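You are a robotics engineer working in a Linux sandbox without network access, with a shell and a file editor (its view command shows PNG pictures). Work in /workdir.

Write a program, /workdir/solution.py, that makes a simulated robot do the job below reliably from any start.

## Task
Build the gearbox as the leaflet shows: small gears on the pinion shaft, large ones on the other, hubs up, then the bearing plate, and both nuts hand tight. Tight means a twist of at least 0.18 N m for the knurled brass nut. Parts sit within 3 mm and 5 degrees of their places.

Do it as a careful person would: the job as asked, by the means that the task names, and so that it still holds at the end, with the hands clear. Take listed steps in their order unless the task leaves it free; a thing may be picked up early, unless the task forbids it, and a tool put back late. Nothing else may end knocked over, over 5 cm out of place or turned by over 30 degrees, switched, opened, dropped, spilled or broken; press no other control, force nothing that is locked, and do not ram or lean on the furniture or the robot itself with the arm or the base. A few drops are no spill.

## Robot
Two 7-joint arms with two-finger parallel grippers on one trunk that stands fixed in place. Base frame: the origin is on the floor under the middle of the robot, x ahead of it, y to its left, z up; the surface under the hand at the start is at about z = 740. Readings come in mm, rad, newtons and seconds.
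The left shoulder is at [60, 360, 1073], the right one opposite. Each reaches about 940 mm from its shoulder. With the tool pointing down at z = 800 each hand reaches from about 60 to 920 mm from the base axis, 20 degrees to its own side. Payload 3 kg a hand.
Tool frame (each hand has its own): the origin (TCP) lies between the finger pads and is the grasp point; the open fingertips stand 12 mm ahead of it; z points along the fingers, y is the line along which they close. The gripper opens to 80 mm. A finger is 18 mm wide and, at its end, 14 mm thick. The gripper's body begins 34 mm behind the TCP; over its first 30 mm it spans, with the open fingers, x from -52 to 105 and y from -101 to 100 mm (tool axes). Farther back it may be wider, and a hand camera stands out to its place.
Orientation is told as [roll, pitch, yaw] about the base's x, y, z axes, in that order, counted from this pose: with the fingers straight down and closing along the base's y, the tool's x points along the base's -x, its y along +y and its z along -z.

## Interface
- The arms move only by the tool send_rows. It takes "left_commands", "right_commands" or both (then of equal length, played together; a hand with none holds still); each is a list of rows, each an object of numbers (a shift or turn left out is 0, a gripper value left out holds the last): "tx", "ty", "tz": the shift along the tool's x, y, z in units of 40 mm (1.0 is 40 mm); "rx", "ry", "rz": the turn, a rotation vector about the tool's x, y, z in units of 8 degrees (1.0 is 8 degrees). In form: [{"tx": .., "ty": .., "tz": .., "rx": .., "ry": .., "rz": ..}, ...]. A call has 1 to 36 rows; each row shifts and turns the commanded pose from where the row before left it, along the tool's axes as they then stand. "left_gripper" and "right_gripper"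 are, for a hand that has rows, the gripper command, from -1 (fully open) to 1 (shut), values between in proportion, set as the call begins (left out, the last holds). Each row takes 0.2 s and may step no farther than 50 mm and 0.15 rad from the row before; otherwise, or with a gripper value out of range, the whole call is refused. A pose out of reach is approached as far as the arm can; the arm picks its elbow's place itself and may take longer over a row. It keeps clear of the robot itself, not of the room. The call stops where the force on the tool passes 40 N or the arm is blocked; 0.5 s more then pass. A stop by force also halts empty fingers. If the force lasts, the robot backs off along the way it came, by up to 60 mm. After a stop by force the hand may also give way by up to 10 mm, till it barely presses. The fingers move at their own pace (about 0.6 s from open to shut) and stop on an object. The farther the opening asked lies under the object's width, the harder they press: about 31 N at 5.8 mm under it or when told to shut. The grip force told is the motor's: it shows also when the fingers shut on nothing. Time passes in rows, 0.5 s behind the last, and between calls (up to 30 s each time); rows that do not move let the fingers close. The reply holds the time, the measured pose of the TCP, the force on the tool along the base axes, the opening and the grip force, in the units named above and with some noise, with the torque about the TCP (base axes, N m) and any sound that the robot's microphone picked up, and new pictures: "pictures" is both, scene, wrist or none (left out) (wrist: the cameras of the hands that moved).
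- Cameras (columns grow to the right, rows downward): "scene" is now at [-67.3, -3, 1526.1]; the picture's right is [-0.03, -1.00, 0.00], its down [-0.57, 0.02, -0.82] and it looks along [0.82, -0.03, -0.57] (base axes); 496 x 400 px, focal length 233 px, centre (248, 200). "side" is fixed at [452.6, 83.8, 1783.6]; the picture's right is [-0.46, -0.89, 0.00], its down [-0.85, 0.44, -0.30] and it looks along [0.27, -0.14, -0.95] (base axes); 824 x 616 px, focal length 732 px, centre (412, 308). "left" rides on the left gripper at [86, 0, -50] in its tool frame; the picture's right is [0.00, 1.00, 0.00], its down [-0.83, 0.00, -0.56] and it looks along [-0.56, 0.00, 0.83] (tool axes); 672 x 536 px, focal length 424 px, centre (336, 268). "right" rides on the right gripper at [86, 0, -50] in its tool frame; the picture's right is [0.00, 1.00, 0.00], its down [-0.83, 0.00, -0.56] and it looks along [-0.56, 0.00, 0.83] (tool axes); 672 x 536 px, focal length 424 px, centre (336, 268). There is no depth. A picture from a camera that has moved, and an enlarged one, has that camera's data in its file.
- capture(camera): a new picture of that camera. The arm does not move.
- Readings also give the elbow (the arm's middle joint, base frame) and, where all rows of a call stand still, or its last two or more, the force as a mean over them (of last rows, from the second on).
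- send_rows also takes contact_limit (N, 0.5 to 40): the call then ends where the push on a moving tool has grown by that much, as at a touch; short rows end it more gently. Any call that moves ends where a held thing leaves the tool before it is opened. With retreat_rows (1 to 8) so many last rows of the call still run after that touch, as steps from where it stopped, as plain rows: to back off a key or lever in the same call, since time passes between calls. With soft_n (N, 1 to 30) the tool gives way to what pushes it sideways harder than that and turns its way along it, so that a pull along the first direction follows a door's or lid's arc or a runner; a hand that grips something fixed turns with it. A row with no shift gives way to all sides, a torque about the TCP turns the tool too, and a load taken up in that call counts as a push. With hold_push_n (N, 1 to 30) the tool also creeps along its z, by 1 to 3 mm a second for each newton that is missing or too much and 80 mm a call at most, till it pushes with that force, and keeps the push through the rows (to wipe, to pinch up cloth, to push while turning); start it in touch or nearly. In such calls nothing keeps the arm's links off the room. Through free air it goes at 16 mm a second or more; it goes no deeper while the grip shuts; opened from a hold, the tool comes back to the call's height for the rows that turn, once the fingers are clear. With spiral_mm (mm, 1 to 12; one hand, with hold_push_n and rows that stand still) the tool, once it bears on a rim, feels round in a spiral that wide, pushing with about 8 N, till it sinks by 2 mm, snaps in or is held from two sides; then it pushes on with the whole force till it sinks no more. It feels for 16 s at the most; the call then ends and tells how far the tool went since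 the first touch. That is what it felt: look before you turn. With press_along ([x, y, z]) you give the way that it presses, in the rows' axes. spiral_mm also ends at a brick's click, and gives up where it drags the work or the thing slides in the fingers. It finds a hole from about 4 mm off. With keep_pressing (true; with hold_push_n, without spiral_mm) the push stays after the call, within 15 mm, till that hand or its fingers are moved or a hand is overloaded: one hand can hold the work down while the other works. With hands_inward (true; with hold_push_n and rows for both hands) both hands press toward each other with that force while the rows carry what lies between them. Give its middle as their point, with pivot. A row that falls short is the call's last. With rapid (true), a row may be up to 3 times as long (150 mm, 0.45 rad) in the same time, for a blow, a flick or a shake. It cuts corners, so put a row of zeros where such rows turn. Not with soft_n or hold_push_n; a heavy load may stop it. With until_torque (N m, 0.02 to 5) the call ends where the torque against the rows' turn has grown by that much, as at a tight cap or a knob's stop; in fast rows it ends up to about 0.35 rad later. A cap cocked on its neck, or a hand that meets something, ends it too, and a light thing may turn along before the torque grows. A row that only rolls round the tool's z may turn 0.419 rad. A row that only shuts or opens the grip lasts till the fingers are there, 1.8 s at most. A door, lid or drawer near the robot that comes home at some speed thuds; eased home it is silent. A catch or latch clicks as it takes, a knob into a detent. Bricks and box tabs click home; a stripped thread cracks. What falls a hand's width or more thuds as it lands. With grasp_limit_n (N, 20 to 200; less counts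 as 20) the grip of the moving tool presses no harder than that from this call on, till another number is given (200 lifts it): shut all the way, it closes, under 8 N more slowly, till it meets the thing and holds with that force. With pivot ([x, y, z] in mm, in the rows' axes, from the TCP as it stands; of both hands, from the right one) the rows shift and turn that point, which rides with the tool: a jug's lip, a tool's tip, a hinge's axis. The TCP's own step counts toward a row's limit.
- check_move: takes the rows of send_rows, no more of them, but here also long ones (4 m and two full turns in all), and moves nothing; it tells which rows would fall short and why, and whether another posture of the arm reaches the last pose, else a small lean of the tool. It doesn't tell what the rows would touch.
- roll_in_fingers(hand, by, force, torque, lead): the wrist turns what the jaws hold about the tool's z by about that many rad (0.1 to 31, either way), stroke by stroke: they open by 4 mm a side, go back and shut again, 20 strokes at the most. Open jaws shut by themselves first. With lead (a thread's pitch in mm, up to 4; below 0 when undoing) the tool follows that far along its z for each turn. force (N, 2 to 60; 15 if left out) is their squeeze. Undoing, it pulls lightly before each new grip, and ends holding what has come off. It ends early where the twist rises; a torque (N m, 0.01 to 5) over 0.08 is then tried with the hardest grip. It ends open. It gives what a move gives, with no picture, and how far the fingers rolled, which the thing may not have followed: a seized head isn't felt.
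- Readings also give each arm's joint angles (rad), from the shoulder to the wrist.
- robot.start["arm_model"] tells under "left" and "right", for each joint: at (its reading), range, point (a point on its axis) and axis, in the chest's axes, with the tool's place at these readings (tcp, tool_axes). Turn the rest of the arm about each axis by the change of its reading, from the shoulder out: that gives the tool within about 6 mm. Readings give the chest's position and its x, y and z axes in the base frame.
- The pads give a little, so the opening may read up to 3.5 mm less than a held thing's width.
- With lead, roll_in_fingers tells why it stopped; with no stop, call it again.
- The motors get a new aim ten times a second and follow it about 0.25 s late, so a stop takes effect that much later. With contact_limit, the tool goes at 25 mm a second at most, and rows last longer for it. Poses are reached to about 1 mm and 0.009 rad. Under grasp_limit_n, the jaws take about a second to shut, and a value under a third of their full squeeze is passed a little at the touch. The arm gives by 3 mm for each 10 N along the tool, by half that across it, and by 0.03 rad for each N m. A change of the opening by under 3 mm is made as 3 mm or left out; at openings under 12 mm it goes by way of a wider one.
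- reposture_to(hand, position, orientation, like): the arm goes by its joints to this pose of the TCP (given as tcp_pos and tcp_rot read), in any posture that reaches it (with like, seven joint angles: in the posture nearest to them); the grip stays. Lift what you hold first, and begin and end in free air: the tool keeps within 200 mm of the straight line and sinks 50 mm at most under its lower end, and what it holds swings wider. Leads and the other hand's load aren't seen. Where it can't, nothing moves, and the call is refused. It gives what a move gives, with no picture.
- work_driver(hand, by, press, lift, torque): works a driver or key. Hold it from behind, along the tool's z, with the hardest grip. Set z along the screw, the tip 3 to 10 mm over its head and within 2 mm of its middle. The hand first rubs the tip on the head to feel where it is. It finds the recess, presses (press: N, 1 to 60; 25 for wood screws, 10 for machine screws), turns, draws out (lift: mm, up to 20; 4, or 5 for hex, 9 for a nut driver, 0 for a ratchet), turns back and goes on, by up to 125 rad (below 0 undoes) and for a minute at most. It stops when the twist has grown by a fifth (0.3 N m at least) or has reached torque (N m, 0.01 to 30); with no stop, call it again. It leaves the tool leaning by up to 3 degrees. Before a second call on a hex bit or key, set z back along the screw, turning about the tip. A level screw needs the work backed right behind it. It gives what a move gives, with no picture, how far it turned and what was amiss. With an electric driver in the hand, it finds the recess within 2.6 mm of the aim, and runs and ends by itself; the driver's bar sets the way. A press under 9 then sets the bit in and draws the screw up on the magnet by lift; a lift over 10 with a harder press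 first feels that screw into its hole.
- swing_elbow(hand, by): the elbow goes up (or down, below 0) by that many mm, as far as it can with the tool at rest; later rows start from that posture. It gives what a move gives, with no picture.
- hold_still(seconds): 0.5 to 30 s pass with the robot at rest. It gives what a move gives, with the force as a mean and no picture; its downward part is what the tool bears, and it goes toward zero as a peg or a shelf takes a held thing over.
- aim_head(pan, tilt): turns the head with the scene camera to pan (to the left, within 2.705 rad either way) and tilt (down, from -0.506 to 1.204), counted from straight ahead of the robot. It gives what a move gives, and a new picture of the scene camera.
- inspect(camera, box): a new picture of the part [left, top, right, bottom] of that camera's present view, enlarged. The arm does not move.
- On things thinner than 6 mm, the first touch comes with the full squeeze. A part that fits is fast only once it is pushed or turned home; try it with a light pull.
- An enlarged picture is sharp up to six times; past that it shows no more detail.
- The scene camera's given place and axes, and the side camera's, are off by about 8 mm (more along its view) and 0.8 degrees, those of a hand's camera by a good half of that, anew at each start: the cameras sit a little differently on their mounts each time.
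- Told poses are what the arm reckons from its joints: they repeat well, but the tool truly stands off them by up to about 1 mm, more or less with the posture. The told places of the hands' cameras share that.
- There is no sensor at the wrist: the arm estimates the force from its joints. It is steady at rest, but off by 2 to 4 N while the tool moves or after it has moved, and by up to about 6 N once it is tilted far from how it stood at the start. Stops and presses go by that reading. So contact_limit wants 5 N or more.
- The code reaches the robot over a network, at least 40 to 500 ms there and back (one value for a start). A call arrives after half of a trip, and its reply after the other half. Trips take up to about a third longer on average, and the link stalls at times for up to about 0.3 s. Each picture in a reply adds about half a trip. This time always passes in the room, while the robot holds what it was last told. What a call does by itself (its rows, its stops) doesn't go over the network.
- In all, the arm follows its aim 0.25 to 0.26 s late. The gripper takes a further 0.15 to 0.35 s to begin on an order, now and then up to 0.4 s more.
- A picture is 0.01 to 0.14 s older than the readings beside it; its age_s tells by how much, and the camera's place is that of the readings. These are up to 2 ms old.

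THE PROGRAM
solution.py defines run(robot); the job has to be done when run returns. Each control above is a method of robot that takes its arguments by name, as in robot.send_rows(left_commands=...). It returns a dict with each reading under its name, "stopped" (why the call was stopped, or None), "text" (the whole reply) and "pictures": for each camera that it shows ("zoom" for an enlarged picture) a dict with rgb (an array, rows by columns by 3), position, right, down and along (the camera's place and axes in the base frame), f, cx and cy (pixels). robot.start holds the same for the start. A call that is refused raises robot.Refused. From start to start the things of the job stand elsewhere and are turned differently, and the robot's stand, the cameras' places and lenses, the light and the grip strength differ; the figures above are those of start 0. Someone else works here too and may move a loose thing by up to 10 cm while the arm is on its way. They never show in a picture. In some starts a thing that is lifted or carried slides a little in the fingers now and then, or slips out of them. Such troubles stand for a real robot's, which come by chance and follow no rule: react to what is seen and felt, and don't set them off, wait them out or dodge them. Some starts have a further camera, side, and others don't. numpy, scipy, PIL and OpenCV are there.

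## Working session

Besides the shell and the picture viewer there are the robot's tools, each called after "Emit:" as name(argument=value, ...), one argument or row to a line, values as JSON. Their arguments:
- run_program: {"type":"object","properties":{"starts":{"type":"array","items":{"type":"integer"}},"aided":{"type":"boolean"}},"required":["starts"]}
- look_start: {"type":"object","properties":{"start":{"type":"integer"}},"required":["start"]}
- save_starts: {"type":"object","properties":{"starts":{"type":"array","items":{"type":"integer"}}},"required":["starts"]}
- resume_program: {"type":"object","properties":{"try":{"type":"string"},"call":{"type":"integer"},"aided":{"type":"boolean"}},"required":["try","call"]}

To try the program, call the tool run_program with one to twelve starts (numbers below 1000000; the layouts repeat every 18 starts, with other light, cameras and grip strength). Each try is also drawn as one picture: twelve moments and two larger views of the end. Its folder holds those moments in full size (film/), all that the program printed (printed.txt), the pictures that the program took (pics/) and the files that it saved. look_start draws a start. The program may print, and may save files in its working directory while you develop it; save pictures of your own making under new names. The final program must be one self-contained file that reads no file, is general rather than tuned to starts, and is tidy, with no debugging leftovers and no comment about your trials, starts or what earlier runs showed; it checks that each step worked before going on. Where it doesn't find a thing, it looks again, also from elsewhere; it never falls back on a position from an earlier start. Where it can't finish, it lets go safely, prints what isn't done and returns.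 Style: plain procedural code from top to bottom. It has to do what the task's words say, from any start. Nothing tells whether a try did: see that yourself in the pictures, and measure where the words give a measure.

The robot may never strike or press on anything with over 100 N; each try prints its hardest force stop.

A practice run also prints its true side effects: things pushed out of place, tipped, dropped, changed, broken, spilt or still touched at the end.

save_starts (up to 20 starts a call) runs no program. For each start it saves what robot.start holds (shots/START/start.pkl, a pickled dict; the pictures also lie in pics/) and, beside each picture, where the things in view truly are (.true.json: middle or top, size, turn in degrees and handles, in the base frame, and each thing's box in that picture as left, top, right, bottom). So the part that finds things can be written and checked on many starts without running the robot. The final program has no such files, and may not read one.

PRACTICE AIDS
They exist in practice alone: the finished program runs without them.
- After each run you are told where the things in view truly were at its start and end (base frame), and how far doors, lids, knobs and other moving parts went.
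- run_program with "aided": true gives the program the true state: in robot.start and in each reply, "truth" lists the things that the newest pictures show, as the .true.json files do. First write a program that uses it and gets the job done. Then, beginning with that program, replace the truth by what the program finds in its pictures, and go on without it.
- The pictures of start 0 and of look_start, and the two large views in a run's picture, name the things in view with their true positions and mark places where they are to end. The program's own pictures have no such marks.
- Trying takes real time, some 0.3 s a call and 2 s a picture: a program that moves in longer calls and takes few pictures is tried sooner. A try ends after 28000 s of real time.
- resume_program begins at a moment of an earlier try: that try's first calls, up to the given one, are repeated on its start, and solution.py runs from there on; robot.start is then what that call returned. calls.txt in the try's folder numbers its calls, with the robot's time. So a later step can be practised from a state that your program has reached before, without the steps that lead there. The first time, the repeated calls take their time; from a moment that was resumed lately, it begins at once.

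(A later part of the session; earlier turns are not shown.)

```bash
cd /workdir; cat src/c_find.py src/d_move.py
```

```text
# ---------------------------------------------------------------- finding things on the bench

def ring_mean(view, feature, pose, radius, height, x=0.0):
    return mean_seen(sample(view, feature, placed(pose, circle(36) * radius + (x, 0, height))))


def gear_likeness(view, part, pose):
    """How well the gear's size and painted ring suit what lies at the pose."""
    radius, paint = part['radius'], part['paint']
    size = ring_mean(view, 'not_wood', pose, radius - 4.5, 7) - ring_mean(view, 'not_wood', pose, radius + 3.5, 3)
    if radius < 23:
        return size
    beside = ring_mean(view, paint, pose, radius - 3.5, 8)
    ring = (ring_mean(view, paint, pose, radius - 7, 9) - beside) / max(ring_mean(view, paint, pose, 10.5, 18), 0.1)
    return size + 0.5 * min(ring, 1.0) - 0.15


def spot_gears(view, box, paint, base=TABLE):
    grid = level_grid(base + 18, box, 1.0)
    contrast = ring_contrast(np.minimum(from_above(view, paint, grid), 0.4), 1.0, 9.1, 12.0, 2.5)
    found = []
    for spot in peaks(contrast, grid, 0.04, 5):
        pose = flat_pose(spot[0], spot[1], base)
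        likeness, name = max((np.nan_to_num(gear_likeness(view, part, pose)), name)
                             for name, part in PARTS.items() if part.get('paint') == paint)
        if likeness > 0.3 and not ring_mean(view, paint, pose, 6.0, 18) > 0.6 * ring_mean(view, paint, pose, 10.5, 18):
            pose, agree = fit([view], PARTS[name], pose, on_level(PARTS[name]))
            if agree > 0.55:
                found.append((name, pose, agree))
    return found


def spot_nuts(view, box, base=TABLE):
    part = PARTS['first nut']
    grid = level_grid(base + 14, box, 1.0)
    brass = ring_contrast(np.minimum(from_above(view, 'yellow', grid), 0.4), 1.0, 5.0, 12.0, 4.0)
    hole = -ring_contrast(from_above(view, 'light', grid), 1.0, 0.0, 3.5, 5.0)
    found = []
    for spot in peaks(brass.clip(0) * hole.clip(0), grid, 0.02, 5):
        pose, agree = fit([view], part, flat_pose(spot[0], spot[1], base), on_level(part))
        face = sample(view, 'yellow', placed(pose, np.vstack([circle(24) * radius + 14 * UP for radius in (7, 10)])))
        if agree > 0.5 and mean_seen(face) > 0.12 and (face < 0.3 * mean_seen(face)).mean() < 0.1:
            found.append(('nut', pose, agree))
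    return found


def seal_pairs(view, box, z):
    """Poses of two dark seal rings that lie as far apart as the shafts, taken both ways round."""
    grid = level_grid(z, box, 1.0)
    spots = peaks(-ring_contrast(from_above(view, 'light', grid), 1.0, 11.2, 14.2, 2.5), grid, 0.15, 10)
    return [(a[0], a[1], np.arctan2(b[1] - a[1], b[0] - a[0]))
            for a in spots for b in spots if abs(gap(a, b) - PINION) < 5.5]


def spot_plate(view, box, base=TABLE):
    part = PARTS['bearing plate']
    found = []
    for x, y, yaw in seal_pairs(view, box, base + 12):
        pose, agree = fit([view], part, flat_pose(x, y, base, yaw), on_level(part))
        holes = [ring_mean(view, 'light', pose, 7.0, 10, stud) - ring_mean(view, 'light', pose, 2.5, 10, stud)
                 for stud in STUDS]
        if agree > 0.6 and mean_seen(np.array(holes)) > 0.25:
            found.append(('bearing plate', pose, agree))
    return found


def spot_loose_parts(view):
    """The gears, nuts and plate that lie flat on the bench where the view is steep enough to trust."""
    eye = camera_of(view)[0]
    reach = 1.35 * (eye[2] - TABLE)
    box = (max(BENCH[0] - 30, eye[0] - reach - 60), min(BENCH[1], eye[0] + reach + 60),
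           max(BENCH[2], eye[1] - reach - 60), min(BENCH[3], eye[1] + reach + 60))
    if box[1] - box[0] < 60 or box[3] - box[2] < 60:
        return []
    found = spot_nuts(view, box) + spot_plate(view, box)
    for paint in ('red', 'yellow', 'green', 'blue'):
        found += spot_gears(view, box, paint)
    return [(name, pose, agree) for name, pose, agree in found if gap(pose[0], eye) < reach]


def spot_housing(view):
    """The housing is where two seal rings stand in line with the wide dark ring of the big bearing."""
    best, least = None, 0.35
    for x, y, yaw in seal_pairs(view, BENCH, TABLE + BEARING_TOP):
        pose = flat_pose(x, y, TABLE, yaw)
        for shift in level_grid(0.0, (-16, 17, -8, 9), 4.0).reshape(-1, 3):
            moved = placed(pose, shift), pose[1]
            dark = ring_mean(view, 'light', moved, 28, 43, 168) - ring_mean(view, 'light', moved, 19, 43, 168)
            if dark > least and ring_mean(view, 'grey', moved, 45, 20, 168) > 0.5:
                best, least = pose, dark
    return best


def shaft_likeness(views, spots):
    """For each spot, how plainly the outline of an upright shaft shows over it in all views."""
    heights = np.linspace(TABLE + 48, TABLE + 108, 9)[:, None, None] * UP
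    scores = []
    for view in views:
        edges = []
        for side in outline_sides(camera_of(view)[0] - spots):
            inside, outside = (spots * (1, 1, 0) + heights + side * radius for radius in (6.3, 8.7))
            step = sum(abs(sample(view, f, inside) - sample(view, f, outside)) for f in ('light', 'grey'))
            edges.append(np.minimum(step, 0.3))
        scores.append(np.nan_to_num(np.minimum(*edges), nan=0.03).mean(axis=0))
    return np.sqrt(scores).mean(axis=0) ** 2


def standing_shaft(views, part, spots):
    """The pose of a shaft that stands on one of the spots, from views on two sides, or None."""
    likeness = shaft_likeness(views, spots)
    pose, agree = fit(views, part, flat_pose(*spots[likeness.argmax()]), on_level(part), spans=(1.2, 1.0))
    return pose if likeness.max() > 0.09 and agree > 0.35 else None


def spots_around(middle, least, most, step=0.6):
    spots = level_grid(middle[2], (middle[0] - most, middle[0] + most, middle[1] - most, middle[1] + most), step)
    distance = np.linalg.norm(spots - middle, axis=-1)
    return spots[(distance >= least) & (distance <= most)]


def spot_red_bands(view):
    """Where the pinion shaft may stand in its block, going by small patches of red."""
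    grid = level_grid(TABLE + 39, BENCH, 2.0)
    red = ring_contrast(np.minimum(from_above(view, 'red', grid), 0.4), 2.0, 0.0, 9.0, 14.0)
    eye = camera_of(view)[0]
    return [(spot + 8 * unit(spot - eye)) * (1, 1, 0) + IN_BLOCK * UP for spot in peaks(red, grid, 0.06, 12)]


def spot_leaflet(views):
    """Points round the white leaflet's footprint: what is pale in every view that sees it."""
    grid = level_grid(TABLE, (BENCH[0], BENCH[1] + 160, BENCH[2], BENCH[3]), 4.0)
    seen, pale = 0, 0
    for view in views:
        light, grey = (from_above(view, feature, grid) for feature in ('light', 'grey'))
        white = (grey > 0.6) & (light > np.nanmedian(light[grey < 0.2]) + 0.1)
        pale = pale + ndimage.binary_closing(white, np.ones((7, 7))) * np.isfinite(light)
        seen = seen + np.isfinite(light)
    local = placed(inverted(state['housing']), grid)
    behind = local[..., 1] < np.where(abs(local[..., 0] - 74) < 200, -110, -70)
    sheet = ndimage.binary_opening((pale == seen) & (seen > 0) & behind, np.ones((5, 5)))
    if sheet.sum() < 200:
        return np.zeros((0, 2))
    corners = cv2.convexHull(grid[sheet][:, :2].astype(np.float32))[:, 0]
    return np.vstack([np.linspace(a, b, int(gap(a, b) / 12) + 1, endpoint=False)
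                      for a, b in zip(corners, np.roll(corners, 1, axis=0))])


# ---------------------------------------------------------------- moving the arms

def command(control, **arguments):
    state['reply'] = getattr(state['robot'], control)(**arguments)
    return state['reply']


def tool_pose(hand):
    angles = state['reply'][hand + '_tcp_rot']
    return np.array(state['reply'][hand + '_tcp_pos'], float), Rotation.from_euler('xyz', angles).as_matrix() @ DOWN_AXES


def opening_of(hand):
    return state['reply'][hand + '_gripper_width']


def shoulder(hand):
    return np.array([60.0, 360.0 * SIDE[hand], 1073.0])


def turn_onto(a, b):
    """The least turn, as a rotation vector, that takes direction a to direction b."""
    axis = np.cross(a, b)
    return axis * np.arctan2(np.linalg.norm(axis), a @ b) / max(np.linalg.norm(axis), 1e-9)


def tool_axes(yaw, pitch=0.0, roll=0.0):
    """Fingers down and turned by yaw; pitch then tips them away from the camera's side, roll sideways."""
    return turned(UP * yaw) @ turned((0, -pitch, 0)) @ turned((roll, 0, 0)) @ DOWN_AXES


def middle_yaw(hand, position):
    """The yaw at which the last joint stands in the middle of its range."""
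    away = position - shoulder(hand)
    return np.arctan2(away[1], away[0]) - SIDE[hand] * np.pi / 4


def yaw_and_lean(hand, pose):
    lean = turn_onto(-UP, pose[1][:, 2])
    yaw = rotvec_of(turned(-lean) @ pose[1] @ DOWN_AXES)[2]
    middle = middle_yaw(hand, pose[0])
    return middle + (yaw - middle + np.pi) % (2 * np.pi) - np.pi, lean


def in_reach(hand, pose):
    wrist = pose[0] - 210 * pose[1][:, 2]
    back = shoulder(hand) - wrist
    wrist = wrist + 88 * unit(back - (back @ pose[1][:, 2]) * pose[1][:, 2])
    yaw = yaw_and_lean(hand, pose)[0]
    return np.linalg.norm(shoulder(hand) - wrist) < 706 and abs(yaw - middle_yaw(hand, pose[0])) < 2.7


def poses_between(hand, start, goal, step):
    (yaw0, lean0), (yaw1, lean1) = yaw_and_lean(hand, start), yaw_and_lean(hand, goal)
    swing = np.hypot(yaw1 - yaw0, np.linalg.norm(lean1 - lean0))
    count = int(max(np.linalg.norm(goal[0] - start[0]) / step, swing / 0.13)) + 1
    return [(start[0] + t * (goal[0] - start[0]),
             turned(lean0 + t * (lean1 - lean0)) @ tool_axes(yaw0 + t * (yaw1 - yaw0)))
            for t in np.arange(1, count + 1) / count]


def rows_along(poses):
    rows = []
    for before, after in zip(poses, poses[1:]):
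        shift, turn = combined(inverted(before), after)
        values = [*(shift / 40), *(np.degrees(rotvec_of(turn)) / 8)]
        rows.append(dict(zip(('tx', 'ty', 'tz', 'rx', 'ry', 'rz'), map(float, values))))
    return rows


def aim_of(hand):
    """The commanded pose, drawn a little towards the measured one so that it cannot drift."""
    measured, aim = tool_pose(hand), state['aim'].get(hand)
    if aim is None:
        return measured
    return aim[0] + 0.3 * (measured[0] - aim[0]), aim[1] @ turned(0.3 * rotvec_of(aim[1].T @ measured[1]))


def send(hand, rows, opening=None, **options):
    if opening is not None:
        options[hand + '_gripper'] = 1 - opening / 40
    reply = command('send_rows', **{hand + '_commands': rows}, **options)
    if reply['stopped']:
        state['aim'][hand] = None
    return reply


def move(hand, *goals, step=40.0, **options):
    """Moves the tool in straight lines through the goals. Gives why it stopped short, or None."""
    poses = [aim_of(hand)]
    for goal in goals:
        poses += poses_between(hand, poses[-1], goal, step)
    rows = rows_along(poses)
    state['aim'][hand] = goals[-1]
    for first in range(0, len(rows), 36):
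        reply = send(hand, rows[first:first + 36], **options)
        if reply['stopped']:
            return reply['stopped']
    if np.linalg.norm(tool_pose(hand)[0] - goals[-1][0]) > 6:
        state['aim'][hand] = None
        return 'fell short'
    return None


def raised(pose, by):
    return pose[0] + by * UP, pose[1]


def feel_down(hand, goal, limit=8.0):
    """Moves slowly to the goal. Tells whether a touch ended the move."""
    return move(hand, goal, step=4.0, contact_limit=limit) is not None


def set_opening(hand, opening):
    send(hand, [{}], opening)
    return opening_of(hand)


def look(hand):
    reply = send(hand, [{}], pictures='wrist')
    return make_view(reply['pictures'][hand], hand, tool_pose(hand), opening_of(hand))


# ---------------------------------------------------------------- keeping clear of things

def hand_points(opening):
    """Points on the skin of the fingers, the gripper's body, its camera and the wrist, in tool axes."""
    half = opening / 2
    fingers = [(x, side * (half + y), z) for side in (-1, 1) for x in (-9.5, 0, 9.5)
               for y, z in ((0, 12), (7, 12), (14, 12), (16, 2), (19, -6), (23, -15), (26, -24))]
    palm = [(x, y, -34) for x in (-20, -10, 0, 10, 20) for y in np.linspace(-101, 101, 19)]
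    body = [(x, y, z) for x in (-25, 25) for y in np.linspace(-101, 101, 9) for z in (-75, -115, -160)]
    fittings = [(x, y, z) for x, z in ((-52, -42), (-36, -42), (-52, -82), (40, -75), (58, -64), (75, -52),
                                       (93, -47), (111, -56), (111, -85)) for y in (-18, 0, 18)]
    wrist = [point * 48 - z * UP for point in circle(12) for z in (105, 170)]
    return np.array(fingers + palm + body + fittings + wrist, float)


def columns_of(part):
    """Upright cylinders (x, y, radius, top) that enclose a part, in its own frame."""
    if part['kind'] == 'plate':
        return ([(x, 0, 19, 12) for x in (SPLINED, PINION)]
                + [(x, 0, 13, 10) for x in (STUDS[0], -40, -26, 24, 76, STUDS[1])])
    if part['kind'] == 'gear':
        return [(0, 0, part['radius'], 9.5), (0, 0, 13, 18)]
    if part['kind'] == 'shaft':
        return [(0, 0, part['radius'], 36), (0, 0, 7.5, part['height'])]
    if part['kind'] == 'block':
        return [(x, y, 24, 24) for x in (-48, -16, 16, 48) for y in (-16, 16)]
    if part['kind'] == 'housing':
        tub = [(x, 0, radius, 52) for x, radius in ((-20, 69), (5, 67), (35, 64), (65, 60), (100, 56), (135, 60), (168, 69))]
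        feet = [(x + dx, y, 13, 25) for x in (-53, 151) for dx in (-7, 7) for y in (-90, -72, -54, 54, 72, 90)]
        return tub + feet + [(x, 0, 11, POST_TOP) for x in STUDS] + [(x, 0, 4, STUD_TOP) for x in STUDS]
    return [(0, 0, part['radius'], part['height'])]


def obstacles(but=None):
    things = [(PARTS[name], pose) for name, pose in state['poses'].items() if name != but]
    things += [(dict(kind=kind), state[kind]) for kind in ('housing', 'block') if kind in state]
    columns = [(x, y, 7.0, 1050.0) for x, y in state['leaflet']]
    for part, pose in things:
        for x, y, radius, top in columns_of(part):
            point = placed(pose, (x, y, top))
            columns.append((point[0], point[1], radius, point[2]))
    return np.array(columns).reshape(-1, 4)


def clearance(points, columns):
    """How far the points keep from the columns; below zero where they cut into one."""
    points = points.reshape(-1, 3)
    middle = points.mean(axis=0)
    near = np.hypot(*(columns[:, :2] - middle[:2]).T) - columns[:, 2] < np.hypot(*(points - middle)[:, :2].T).max() + 30
    columns = columns[near & (columns[:, 3] > points[:, 2].min() - 30)]
    beside = np.hypot(points[:, None, 0] - columns[:, 0], points[:, None, 1] - columns[:, 1]) - columns[:, 2]
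    return np.maximum(beside, points[:, None, 2] - columns[:, 3]).min(initial=30.0)


def load_points(hand):
    """Points on the underside and skin of what the hand holds, in tool axes."""
    if hand not in state['held']:
        return np.zeros((0, 3))
    name, hold = state['held'][hand]
    return placed(hold, np.vstack([np.vstack([circle(12) * radius, (0, 0, 0)]) + (x, y, 0)
                                   for x, y, radius, _ in columns_of(PARTS[name])]))


def travel(hand, goal, **options):
    """Takes the tool to the goal by way of the lowest level at which hand and load pass over everything."""
    start = aim_of(hand)
    body = np.vstack([hand_points(max(opening_of(hand), options.get('opening') or 0)), load_points(hand)])
    columns = obstacles()
    ends = min(clearance(placed(pose, body), columns) for pose in (start, goal))
    lowest = max(start[0][2], goal[0][2])
    for level in np.arange(lowest, max(lowest, 1040) + 16, 15):
        up, over = raised(start, level - start[0][2]), raised(goal, level - goal[0][2])
        if all(clearance(placed(pose, body), columns) > min(18, ends - 1) for pose in poses_between(hand, up, over, 15)):
            break
    goals = [pose for pose, end in ((up, start), (over, goal)) if level > end[0][2] + 1]
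    return move(hand, *goals, goal, step=30.0 if hand in state['held'] else 45.0, **options)


def park(hand):
    travel(hand, (np.array([480.0, 400.0 * SIDE[hand], 1000.0]), tool_axes(0.0)))


def use(hand):
    """Gives one hand the bench to itself."""
    if state.get('working') != hand:
        park('left' if hand == 'right' else 'right')
        state['working'] = hand


def look_from(hand, position, yaw=0.0, pitch=0.0, opening=80):
    use(hand)
    travel(hand, (np.array(position, float), tool_axes(yaw, pitch)), opening=opening)
    return look(hand)
```

```bash
cd /workdir; cat src/e_survey.py src/f_job.py src/z_debug.py; cat off.py holds.py
```

```text
# ---------------------------------------------------------------- getting to know the bench

def find_housing():
    for x, y, pitch in ((640, -30, 0.0), (590, -30, -0.1), (680, -150, 0.0), (660, 90, 0.0), (720, -50, 0.0)):
        view = look_from('right', (x, y, 1040), pitch=pitch)
        pose = spot_housing(view)
        if pose is not None:
            state['housing'] = pose
            return
    raise RuntimeError('the housing is not to be found')


def adjust_mount(views):
    """Fits the camera's mount and the housing's place to the bearings' seal rings in all views."""
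    hand, drift = views[0]['hand'], np.zeros(9)
    freedom = 4, 4, 9, 0.008, 0.008, 0.008, *((10, 10, 0.1) if hand == 'right' else (1, 1, 0.005))
    housing = state['housing']
    for span in (None, None, 1.5, 1.0):
        slopes, misses = [], []
        for view in views:
            camera = camera_of(view)
            guess = housing
            if span is None:
                box = housing[0][0] - 90, housing[0][0] + 90, housing[0][1] - 90, housing[0][1] + 90
                poses = [flat_pose(x, y, TABLE, yaw) for x, y, yaw in seal_pairs(view, box, TABLE + BEARING_TOP)]
                guess = min(poses, key=lambda pose: gap(pose[0], housing[0]), default=housing)
            points, planes, miss = seen_edges(view, HOUSING, guess, span or 2.0)
            moved = placed(housing, placed(inverted(guess), points))
            misses.append(miss + ((moved - points) * planes).sum(axis=1))
            slopes.append(np.hstack([-planes @ camera[1], -np.cross(moved - camera[0], planes) @ camera[1],
                                     planes[:, :2], np.cross(moved - housing[0], planes)[:, 2:]]))
        slopes, misses = np.vstack(slopes), np.concatenate(misses)
        change = robust_step(slopes, misses, freedom, drift, (span or 8.0) / 4)
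        drift += change
        state['mount'][hand] = drift[:6].copy()
        housing = housing[0] + (change[6], change[7], 0), turned(UP * change[8]) @ housing[1]
    return housing, (abs(np.nan_to_num(misses + slopes @ change, nan=9.0)) < 0.4).mean()


def calibrate(hand):
    """Looks at the bearings from several sides to learn how the hand's camera sits and what it takes for grey."""
    seats = placed(state['housing'], (PINION / 2, 0, 0))
    inward = unit((shoulder(hand) - seats) * (1, 1, 0))
    middle = seats + (0 if hand == 'right' else 55) * inward
    views = [look_from(hand, middle + offset, yaw) for offset, yaw in (
        ((-60, 40, 290), 0.0), ((-60, -50 if hand == 'right' else 0, 290), 0.0), ((-10, 0, 190), 0.9 * SIDE[hand]),
        ((-10, 0, 190), -0.3 * SIDE[hand]), ((-10, 0, 190), -1.3 * SIDE[hand]))]
    housing, agree = adjust_mount(views)
    log('calibrate', hand, state['mount'][hand], housing[0], agree)
    if agree < 0.6:
        raise RuntimeError(f'the {hand} camera does not show the bearings plainly')
    if hand == 'right':
        state['housing'] = housing
    steel = placed(housing, np.vstack([circle(40) * 17 + (x, 0, BEARING_TOP) for x in (SPLINED, PINION)]))
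    pixels = [project(view, steel).round().astype(int).clip(0, np.array(view['rgb'].shape[1::-1]) - 1) for view in views]
    grey = np.median(np.vstack([view['rgb'][p[:, 1], p[:, 0]] for view, p in zip(views, pixels)]), axis=0)
    state['gains'][hand] = grey.mean() / grey
    for view in views[:2]:
        develop(view)
    return views[:2]


def note_parts(view):
    """Brings the places of the loose parts up to date from a view. Gives the names of those that it shows."""
    poses, noted = state['poses'], set()
    free = [name for name in PARTS if name not in state['fitted'] and all(name != n for n, _ in state['held'].values())]
    for name, pose, _ in sorted(spot_loose_parts(view), key=lambda found: -found[2]):
        if name == 'nut':
            nuts = [nut for nut in free if PARTS[nut]['kind'] == 'nut' and nut not in noted]
            name = min(nuts, key=lambda nut: gap(poses[nut][0], pose[0]) if nut in poses else 15, default=None)
        if name in free and name not in noted:
            poses[name] = pose
            noted.add(name)
    return noted


SURVEY = {
    'right': [((600, -290, 1040), 0.0, -0.1), ((560, -60, 1000), 0.0, -0.1)],
    'left': [((590, 290, 1040), 0.0, -0.1), ((790, 210, 1000), -1.2, 0.0), ((770, 250, 1000), 0.0, 0.0)],
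}


def survey(hand):
    views = [look_from(hand, *stance) for stance in SURVEY[hand]]
    for view in views:
        note_parts(view)
    return views


def find_shafts(views):
    """Finds the shafts in their block, from two near views of each patch of red that may be the pinion's band."""
    bands = [band for view in views if view['hand'] == 'right' for band in spot_red_bands(view)]
    red_gear = state['poses'].get('large red gear')
    for band in bands:
        if red_gear is not None and gap(band, red_gear[0]) < 55:
            continue
        sides = [look_from('right', band + (-70, y, 200), yaw, 0.1) for y, yaw in ((-130, 0.55), (20, -0.35))]
        pinion = standing_shaft(sides, PARTS['pinion shaft'], spots_around(band, 0, 14))
        if pinion is None:
            continue
        splined = standing_shaft(sides, PARTS['splined shaft'], spots_around(pinion[0], BLOCK_PITCH - 3, BLOCK_PITCH + 3))
        if splined is not None:
            state['poses'].update({'pinion shaft': pinion, 'splined shaft': splined})
            middle, along = (pinion[0] + splined[0]) / 2, pinion[0] - splined[0]
            state['block'] = flat_pose(middle[0], middle[1], TABLE, np.arctan2(along[1], along[0]))
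            state['block views'] = sides
            return
    raise RuntimeError('the shafts are not to be found')


# ---------------------------------------------------------------- picking up and putting down

GRIP_WIDTH = dict(shaft=15.0, gear=24.5, plate=21.5, nut=25.0)
TIP_HEIGHT = dict(gear=11.0, plate=3.5, nut=3.0)  # of the fingertips over the underside of a part that they hold


def grasp_pose(part, pose, axes):
    """The tool's pose that puts the fingertips on both sides of the part, with the tool in these axes."""
    if part['kind'] == 'shaft':
        return placed(pose, (0, 0, part['height'] - 15)), axes
    slope = axes[2, 0]
    tip = axes @ (-np.clip(10 * slope, -5, 5), 0, 12)
    lowest = 12 * axes[2, 2] - 9.5 * abs(slope) - 12 * abs(axes[2, 1])
    middle = placed(pose, (PINION / 2 if part['kind'] == 'plate' else 0, 0, TIP_HEIGHT[part['kind']]))
    return middle - (tip[0], tip[1], lowest), axes


def plan_grasp(hand, name, leaning):
    """The best grasp of a part as (merit, clearance, tool pose, opening), or None if the hand cannot reach it."""
    part, pose, columns = PARTS[name], state['poses'][name], obstacles(but=name)
    yaws = middle_yaw(hand, pose[0]) + np.arange(-2.6, 2.61, 0.1)
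    leans = [(0.0, 0.0)] + [(pitch, 0.0) for size in (0.15, 0.3, 0.45, 0.6) for pitch in (size, -size) if leaning]
    if part['kind'] == 'plate':
        yaws = np.arctan2(pose[1][1, 0], pose[1][0, 0]) + np.array([0, np.pi])
        leans += [(0.0, roll) for roll in (-0.15, -0.1, -0.05, 0.05, 0.1, 0.15)]
    liked = 0.0 if leaning else -SIDE[hand] * 0.8
    best = None
    for spare in (18.0, 10.0):
        opening = GRIP_WIDTH[part['kind']] + spare
        body = np.vstack([hand_points(opening), hand_points(opening - spare)[:42]])
        for pitch, roll in leans:
            cost = 16 * abs(pitch) + 30 * abs(roll) + (18 - spare) / 4
            for yaw in yaws:
                ideal = 10 - cost - 0.7 * abs(yaw - liked)
                if best is not None and ideal <= best[0]:
                    continue
                tool = grasp_pose(part, pose, tool_axes(yaw, pitch, roll))
                if in_reach(hand, tool) and in_reach(hand, raised(tool, 70)):
                    room = clearance(placed(tool, body), columns)
                    merit = ideal - max(10 - room, 0) - 4 * max(3 - room, 0)
                    if best is None or merit > best[0]:
                        best = merit, room, tool, opening
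    return best


def sight(hand, name):
    """Looks at a part from where the hand is. Tells whether it shows; its pose is brought up to date."""
    part, view = PARTS[name], look(hand)
    if part['kind'] == 'shaft':
        pose = standing_shaft([view] + state['block views'], part, spots_around(state['poses'][name][0], 0, 3))
        if pose is None or fit([view], part, pose, [1e-3] * 6, spans=(1.0,))[1] < 0.3:
            return False
        state['poses'][name] = pose
        return True
    pose, agree = fit([view], part, state['poses'][name], on_level(part))
    log('  sight', name, pose[0], agree)
    if agree > 0.7:
        state['poses'][name] = pose
        return True
    return name in note_parts(view)


def measure_hold(hand):
    """Measures how the part sits in the fingers. Tells whether it shows there."""
    name, hold = state['held'][hand]
    part, view = PARTS[name], look(hand)
    if opening_of(hand) < GRIP_WIDTH[part['kind']] - 4:
        del state['held'][hand]
        log('LOST', name, tool_pose(hand)[0], [t for t in truth_all() if name.split()[1] in t[0] or 'nut' in name and 'brass' in t[0]])
        keep(view, 'lost')
        return False
    freedom = 3, 0.5, 1e-3 if part['kind'] == 'shaft' else 3, 0.02, 0.1, 0.03 if part['kind'] == 'plate' else 1e-5
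    pose, agree = fit([view], part, combined(view['tool'], hold), freedom, view['tool'])
    new = combined(inverted(view['tool']), pose)
    log('  hold', name, new[0], new[1][:, 2], 'was', hold[0], hold[1][:, 2], agree, opening_of(hand), truth_hold(hand, name))
    keep(view, 'hold')
    if agree > 0.4 and part['kind'] != 'shaft':
        state['held'][hand] = name, new
    return True


def pick(hand, name, leaning):
    """Tries to take a part from where it was last seen. Tells whether the hand now holds it."""
    part = PARTS[name]
    use(hand)
    for _ in range(4):
        plan = plan_grasp(hand, name, leaning)
        if plan is None or plan[1] < 0:
            return False
        _, room, tool, opening = plan
        log('pick', hand, name, tool[0], yaw_and_lean(hand, tool), 'room', room, opening)
        planned = state['poses'][name]
        for height in (70, 40 if part['kind'] == 'shaft' else 22, 0):
            tool = grasp_pose(part, state['poses'][name], tool[1])
            if height == 70:
                stopped = travel(hand, raised(tool, height), opening=opening)
            else:
                stopped = feel_down(hand, raised(tool, height))
            seen = sight(hand, name) if height or part['kind'] != 'shaft' else True
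            off = gap(grasp_pose(part, state['poses'][name], tool[1])[0], tool[0])
            if stopped or not seen or off > (3 if height else 1.5):
                log('  again', height, stopped, seen, off)
                break
        else:
            width = set_opening(hand, 0)
            if abs(width - GRIP_WIDTH[part['kind']]) < 2.5:
                hold = combined(inverted(tool_pose(hand)), state['poses'].pop(name))
                state['held'][hand] = name, hold
                stopped = move(hand, raised(tool, 35 if part['kind'] == 'shaft' else 25), step=10.0)
                return measure_hold(hand)
            log('  width', width)
            set_opening(hand, opening)
        now = tool_pose(hand)
        move(hand, raised(now, max(tool[0][2] + 70 - now[0][2], 0)))
        if not seen and not sight(hand, name):
            del state['poses'][name]
            return False
    return False


def tool_for(hand, position, yaw):
    """The tool's pose that stands the held part upright at the position, with the tool at about this yaw."""
    hold = state['held'][hand][1]
    axes = tool_axes(yaw)
    axes = turned(turn_onto(axes @ hold[1][:, 2], UP)) @ axes
    return position - axes @ hold[0], axes


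def let_go(hand, spare=10.0):
    name, hold = state['held'].pop(hand)
    state['poses'][name] = combined(tool_pose(hand), hold)
    set_opening(hand, GRIP_WIDTH[PARTS[name]['kind']] + spare)


def free_spot(hand):
    """Where on the bench the held part has most room, within the right hand's upright reach."""
    name = state['held'][hand][0]
    columns, best = obstacles(), None
    for spot in level_grid(TABLE, (570, 720, -330, 240), 10.0).reshape(-1, 3):
        room = (np.hypot(*(columns[:, :2] - spot[:2]).T) - columns[:, 2] * np.where(columns[:, 3] > 780, 1.3, 1)).min()
        merit = min(room - PARTS[name]['radius'], 30) - 0.02 * gap(spot, tool_pose(hand)[0])
        if (best is None or merit > best[0]) and gap(spot, shoulder('right')) < 765:
            for yaw in yaw_and_lean(hand, tool_pose(hand))[0] + np.array([0, 0.5, -0.5, 1.0, -1.0, 1.57, -1.57]):
                tool = tool_for(hand, spot, yaw)
                if in_reach(hand, tool) and clearance(placed(tool, hand_points(45)), columns) > 8:
                    best = merit, spot, yaw
                    break
    return best[1:]


def carry(hand, goal):
    stopped = travel(hand, goal)
    held = measure_hold(hand)
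    if stopped and held:
        raise RuntimeError(f'stopped in carrying {state["held"][hand][0]}: {stopped}')
    return held


def put_down(hand):
    name = state['held'][hand][0]
    spot, yaw = free_spot(hand)
    log('put down', name, spot, yaw)
    if not carry(hand, tool_for(hand, spot + 15 * UP, yaw)):
        return
    feel_down(hand, tool_for(hand, spot - 2 * UP, yaw), 6.0)
    let_go(hand, 16.0)
    move(hand, raised(tool_pose(hand), 60))
    state['poses'][name] = flat_pose(*spot)


def search(name):
    for hand in ('right', 'left') * 2:
        if name not in state['poses']:
            survey(hand)
    if name not in state['poses']:
        raise RuntimeError(f'the {name} is not to be found')


def fetch(name):
    """Gets a part into the right hand, in a grasp that suits its fitting."""
    for _ in range(8):
        search(name)
        leaning = PARTS[name]['kind'] == 'shaft'
        plan = plan_grasp('right', name, leaning)
        if plan is not None and plan[1] > 3:
            if pick('right', name, leaning):
                return
            continue
        plans = [(plan_grasp(hand, name, True), hand) for hand in SIDE]
        plans = [(plan[0], hand) for plan, hand in plans if plan is not None and plan[1] >= 0]
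        if not plans:
            raise RuntimeError(f'no hand can get at the {name}')
        hand = max(plans)[1]
        if pick(hand, name, True):
            put_down(hand)
    raise RuntimeError(f'the {name} will not stay in the fingers')


# ---------------------------------------------------------------- fitting

def seat_of(name):
    x, height = PARTS[name]['seat']
    return combined(state['housing'], flat_pose(x, 0, height))


def housing_yaw():
    return np.arctan2(state['housing'][1][1, 0], state['housing'][1][0, 0])


def underside(hand):
    return combined(tool_pose(hand), state['held'][hand][1])[0][2]


def fit_part(name):
    part, seat = PARTS[name], seat_of(name)
    fetch(name)
    hand, yaw = 'right', housing_yaw()
    if part['kind'] == 'shaft':
        entry, yaw = TABLE + BEARING_TOP, yaw - np.pi / 2
    elif part['kind'] == 'gear':
        entry = TABLE + (153 if part['seat'][0] == SPLINED else 143)
    else:
        entry = TABLE + (153 if part['kind'] == 'plate' else STUD_TOP)

    def at(z):
        position = np.array([seat[0][0], seat[0][1], z])
        if part['kind'] == 'plate':
            return combined((position, seat[1]), inverted(state['held'][hand][1]))
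        return tool_for(hand, position, yaw)

    if not carry(hand, at(entry + 12)):
        return
    move(hand, at(entry + 5), step=10.0)
    lowest = seat[0][2] - 3
    if part['kind'] != 'shaft':
        lowest = max(lowest, TABLE + 122 - (at(0)[0][2]))
    touched = feel_down(hand, at(lowest), 6.0 if part['kind'] == 'nut' else 8.0)
    log('inserted', name, touched, underside(hand), 'seat', seat[0][2], 'entry', entry, state['reply']['right_ft_force'])
    if part['kind'] == 'nut':
        for _ in range(6):
            reply = command('roll_in_fingers', hand=hand, by=31, force=15, torque=0.27, lead=1.25)
            log('  roll', reply['stopped'], reply.get('fingers rolled'), tool_pose(hand)[0])
            if reply['stopped']:
                break
        state['held'].pop(hand)
        state['aim'][hand] = None
    else:
        let_go(hand)
    state['poses'][name] = seat
    state['fitted'].append(name)
    move(hand, raised(tool_pose(hand), 60))
    view = look_from(hand, seat[0] * (1, 1, 0) + (-45, 0, 945), 0.0, 0.1, 80)
    keep(view, 'seated')
    log('  seated', name, truth_of(name))


def run(robot):
    state.update(robot=robot, reply=robot.start, aim={}, held={}, poses={}, fitted=[], leaflet=[],
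                 mount={hand: np.zeros(6) for hand in SIDE}, gains={hand: np.ones(3) for hand in SIDE})
    try:
        find_housing()
        views = calibrate('right') + survey('right')
        views += calibrate('left') + survey('left')
        state['leaflet'] = spot_leaflet(views)
        find_shafts(views)
        log('poses', {name: pose[0] for name, pose in state['poses'].items()})
        for name in PARTS:
            for _ in range(5):
                if name not in state['fitted']:
                    fit_part(name)
    except (RuntimeError, robot.Refused) as why:
        log('FAILED', why)
        print('Not done:', why)
        send('right', [{}] * 5)
        log(truth_all())
        return
    park('right')


# ---- debugging aids (development only)
import pickle as _pk
_f = open('log.txt', 'w')
_n = [0]
def _fmt(a):
    if isinstance(a, np.ndarray): return '[' + ' '.join(_fmt(v) for v in a) + ']'
    if isinstance(a, (float, np.floating)): return f'{a:.1f}' if abs(a) > 20 else f'{a:.2f}' if abs(a) > 1 else f'{a:.3f}'
    if isinstance(a, (tuple, list)): return '(' + ' '.join(_fmt(v) for v in a) + ')'
    if isinstance(a, dict): return '{' + ', '.join(f'{k}: {_fmt(v)}' for k, v in a.items()) + '}'
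    return str(a)
def log(*a):
    print(f"{state['reply'].get('time_s', 0):.0f} #{_n[0]}", *map(_fmt, a), file=_f, flush=True)
_command = command
def command(control, **arguments):
    _n[0] += 1
    reply = _command(control, **arguments)
    if reply.get('stopped') and 'contact_limit' not in arguments: log('   STOP', control, reply['stopped'][:150], [reply[h + '_tcp_pos'] for h in SIDE])
    for l in reply['text'].split('\n'):
        if 'sound' in l.lower() or 'heard' in l.lower(): log('   SOUND', l[:150])
    return reply
def truth_of(name):
    key = name.replace(' gear', '').replace('first ', '').replace('second ', '')
    return [(t['centre'], t['yaw'], t['tilt']) for t in state['reply'].get('truth') or [] if key in t['name']]
def truth_all():
    try:
        _n[0] += 1
        r = state['robot'].capture(camera='scene')
    except Exception: return None
    return [(t['name'][:14], t['centre'], t['tilt']) for t in r.get('truth') or []]
def truth_hold(hand, name):
    T = [(placed(inverted(tool_pose(hand)), c), t) for c, y, t in truth_of(name)]
    return ('TRUE', [(c, t) for c, t in T if np.linalg.norm(c) < 90])
def keep(view, tag):
    d = {k: v for k, v in view.items() if k != 'maps'}
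    d['rgb'] = cv2.imencode('.png', view['rgb'])[1]
    d.update(mount=dict(state['mount']), gains=dict(state['gains']), housing=state.get('housing'), held=dict(state['held']), poses=dict(state['poses']), truth=state['reply'].get('truth'), fitted=list(state['fitted']))
    _pk.dump(d, open(f'v{_n[0]:04d}_{tag}.pkl', 'wb'))
import pickle,glob,numpy as np,time
for f in ('a_head','b_see'): exec(open(f'/workdir/src/{f}.py').read())
import os
if os.path.exists('/workdir/src/c_find.py'): exec(open('/workdir/src/c_find.py').read())
from PIL import Image
def load(f): return pickle.load(open(f,'rb'))
cal=load('/workdir/cal.pkl')
STARTS=(1,2,3,4,5,6,7,13)
def use(s):
    state['mount']={h:cal[s,h][0] for h in SIDE};state['gains']={h:(cal[s,h][3].mean()/cal[s,h][3]).astype(np.float32) for h in SIDE}
    state['housing']=flat_pose(760,-94.2,740,np.pi/2)
def vw(f):
    p=load(f);v=make_view(p,p['hand'],p['tcp'],p['w']);v['truth']={t['name'].replace(' marked',''):t for t in p['truth']};return v
def kv(f):
    d=load(f);state.update(mount=d['mount'],gains=d['gains'],housing=d['housing']);d['rgb']=cv2.imdecode(d['rgb'],1);develop(d);return d
def overlay(v,part,pose,half=110,sc=2,span=1.5,centre=None):
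    c=project(v,placed(pose,[0,0,part.get('height',0)/2]) if centre is None else centre)
    M=np.array([[-sc,0,sc*(half+c[0])],[0,-sc,sc*(half+c[1])]],float)
    im=cv2.warpAffine(v['rgb'],M,(2*half*sc,2*half*sc),flags=cv2.INTER_CUBIC)
    P,N,m=seen_edges(v,part,pose,span)
    for p,n,e in zip(P,N,m):
        a=M@np.r_[project(v,p),1];cv2.circle(im,tuple(a.round().astype(int)),1,(0,255,255),-1)
        if np.isfinite(e): b=M@np.r_[project(v,p-n*e),1];cv2.circle(im,tuple(b.round().astype(int)),1,(255,0,255),-1)
    return im
def sheet(ims,cols):
    ims=ims+[ims[0]*0]*(-len(ims)%cols)
    Image.fromarray(np.vstack([np.hstack(ims[i:i+cols]) for i in range(0,len(ims),cols)])).save('/workdir/pics/a.png')
import sys,re,glob,numpy as np
for f in sorted(glob.glob(sys.argv[1])):
    for l in open(f):
        m=re.search(r'hold (.*?) \[(.*?)\] \[(.*?)\] was \[(.*?)\] \[(.*?)\] (\S+) (\S+) \(TRUE (.*)',l)
        if not m: continue
        a,b,c,d=[np.array(m.group(i).split(),float) for i in (2,3,4,5)]
        tilt=re.findall(r'\] (\d+)\)',m.group(8))
        if 'shaft' in m.group(1): bad=any(int(t)>1 for t in tilt)
        else: bad=np.abs(a-c).max()>1.6 or np.abs(b-d).max()>.03 or float(m.group(6))<.6
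        if bad: print(f.split('/')[1][4:],l.strip()[:220])
```

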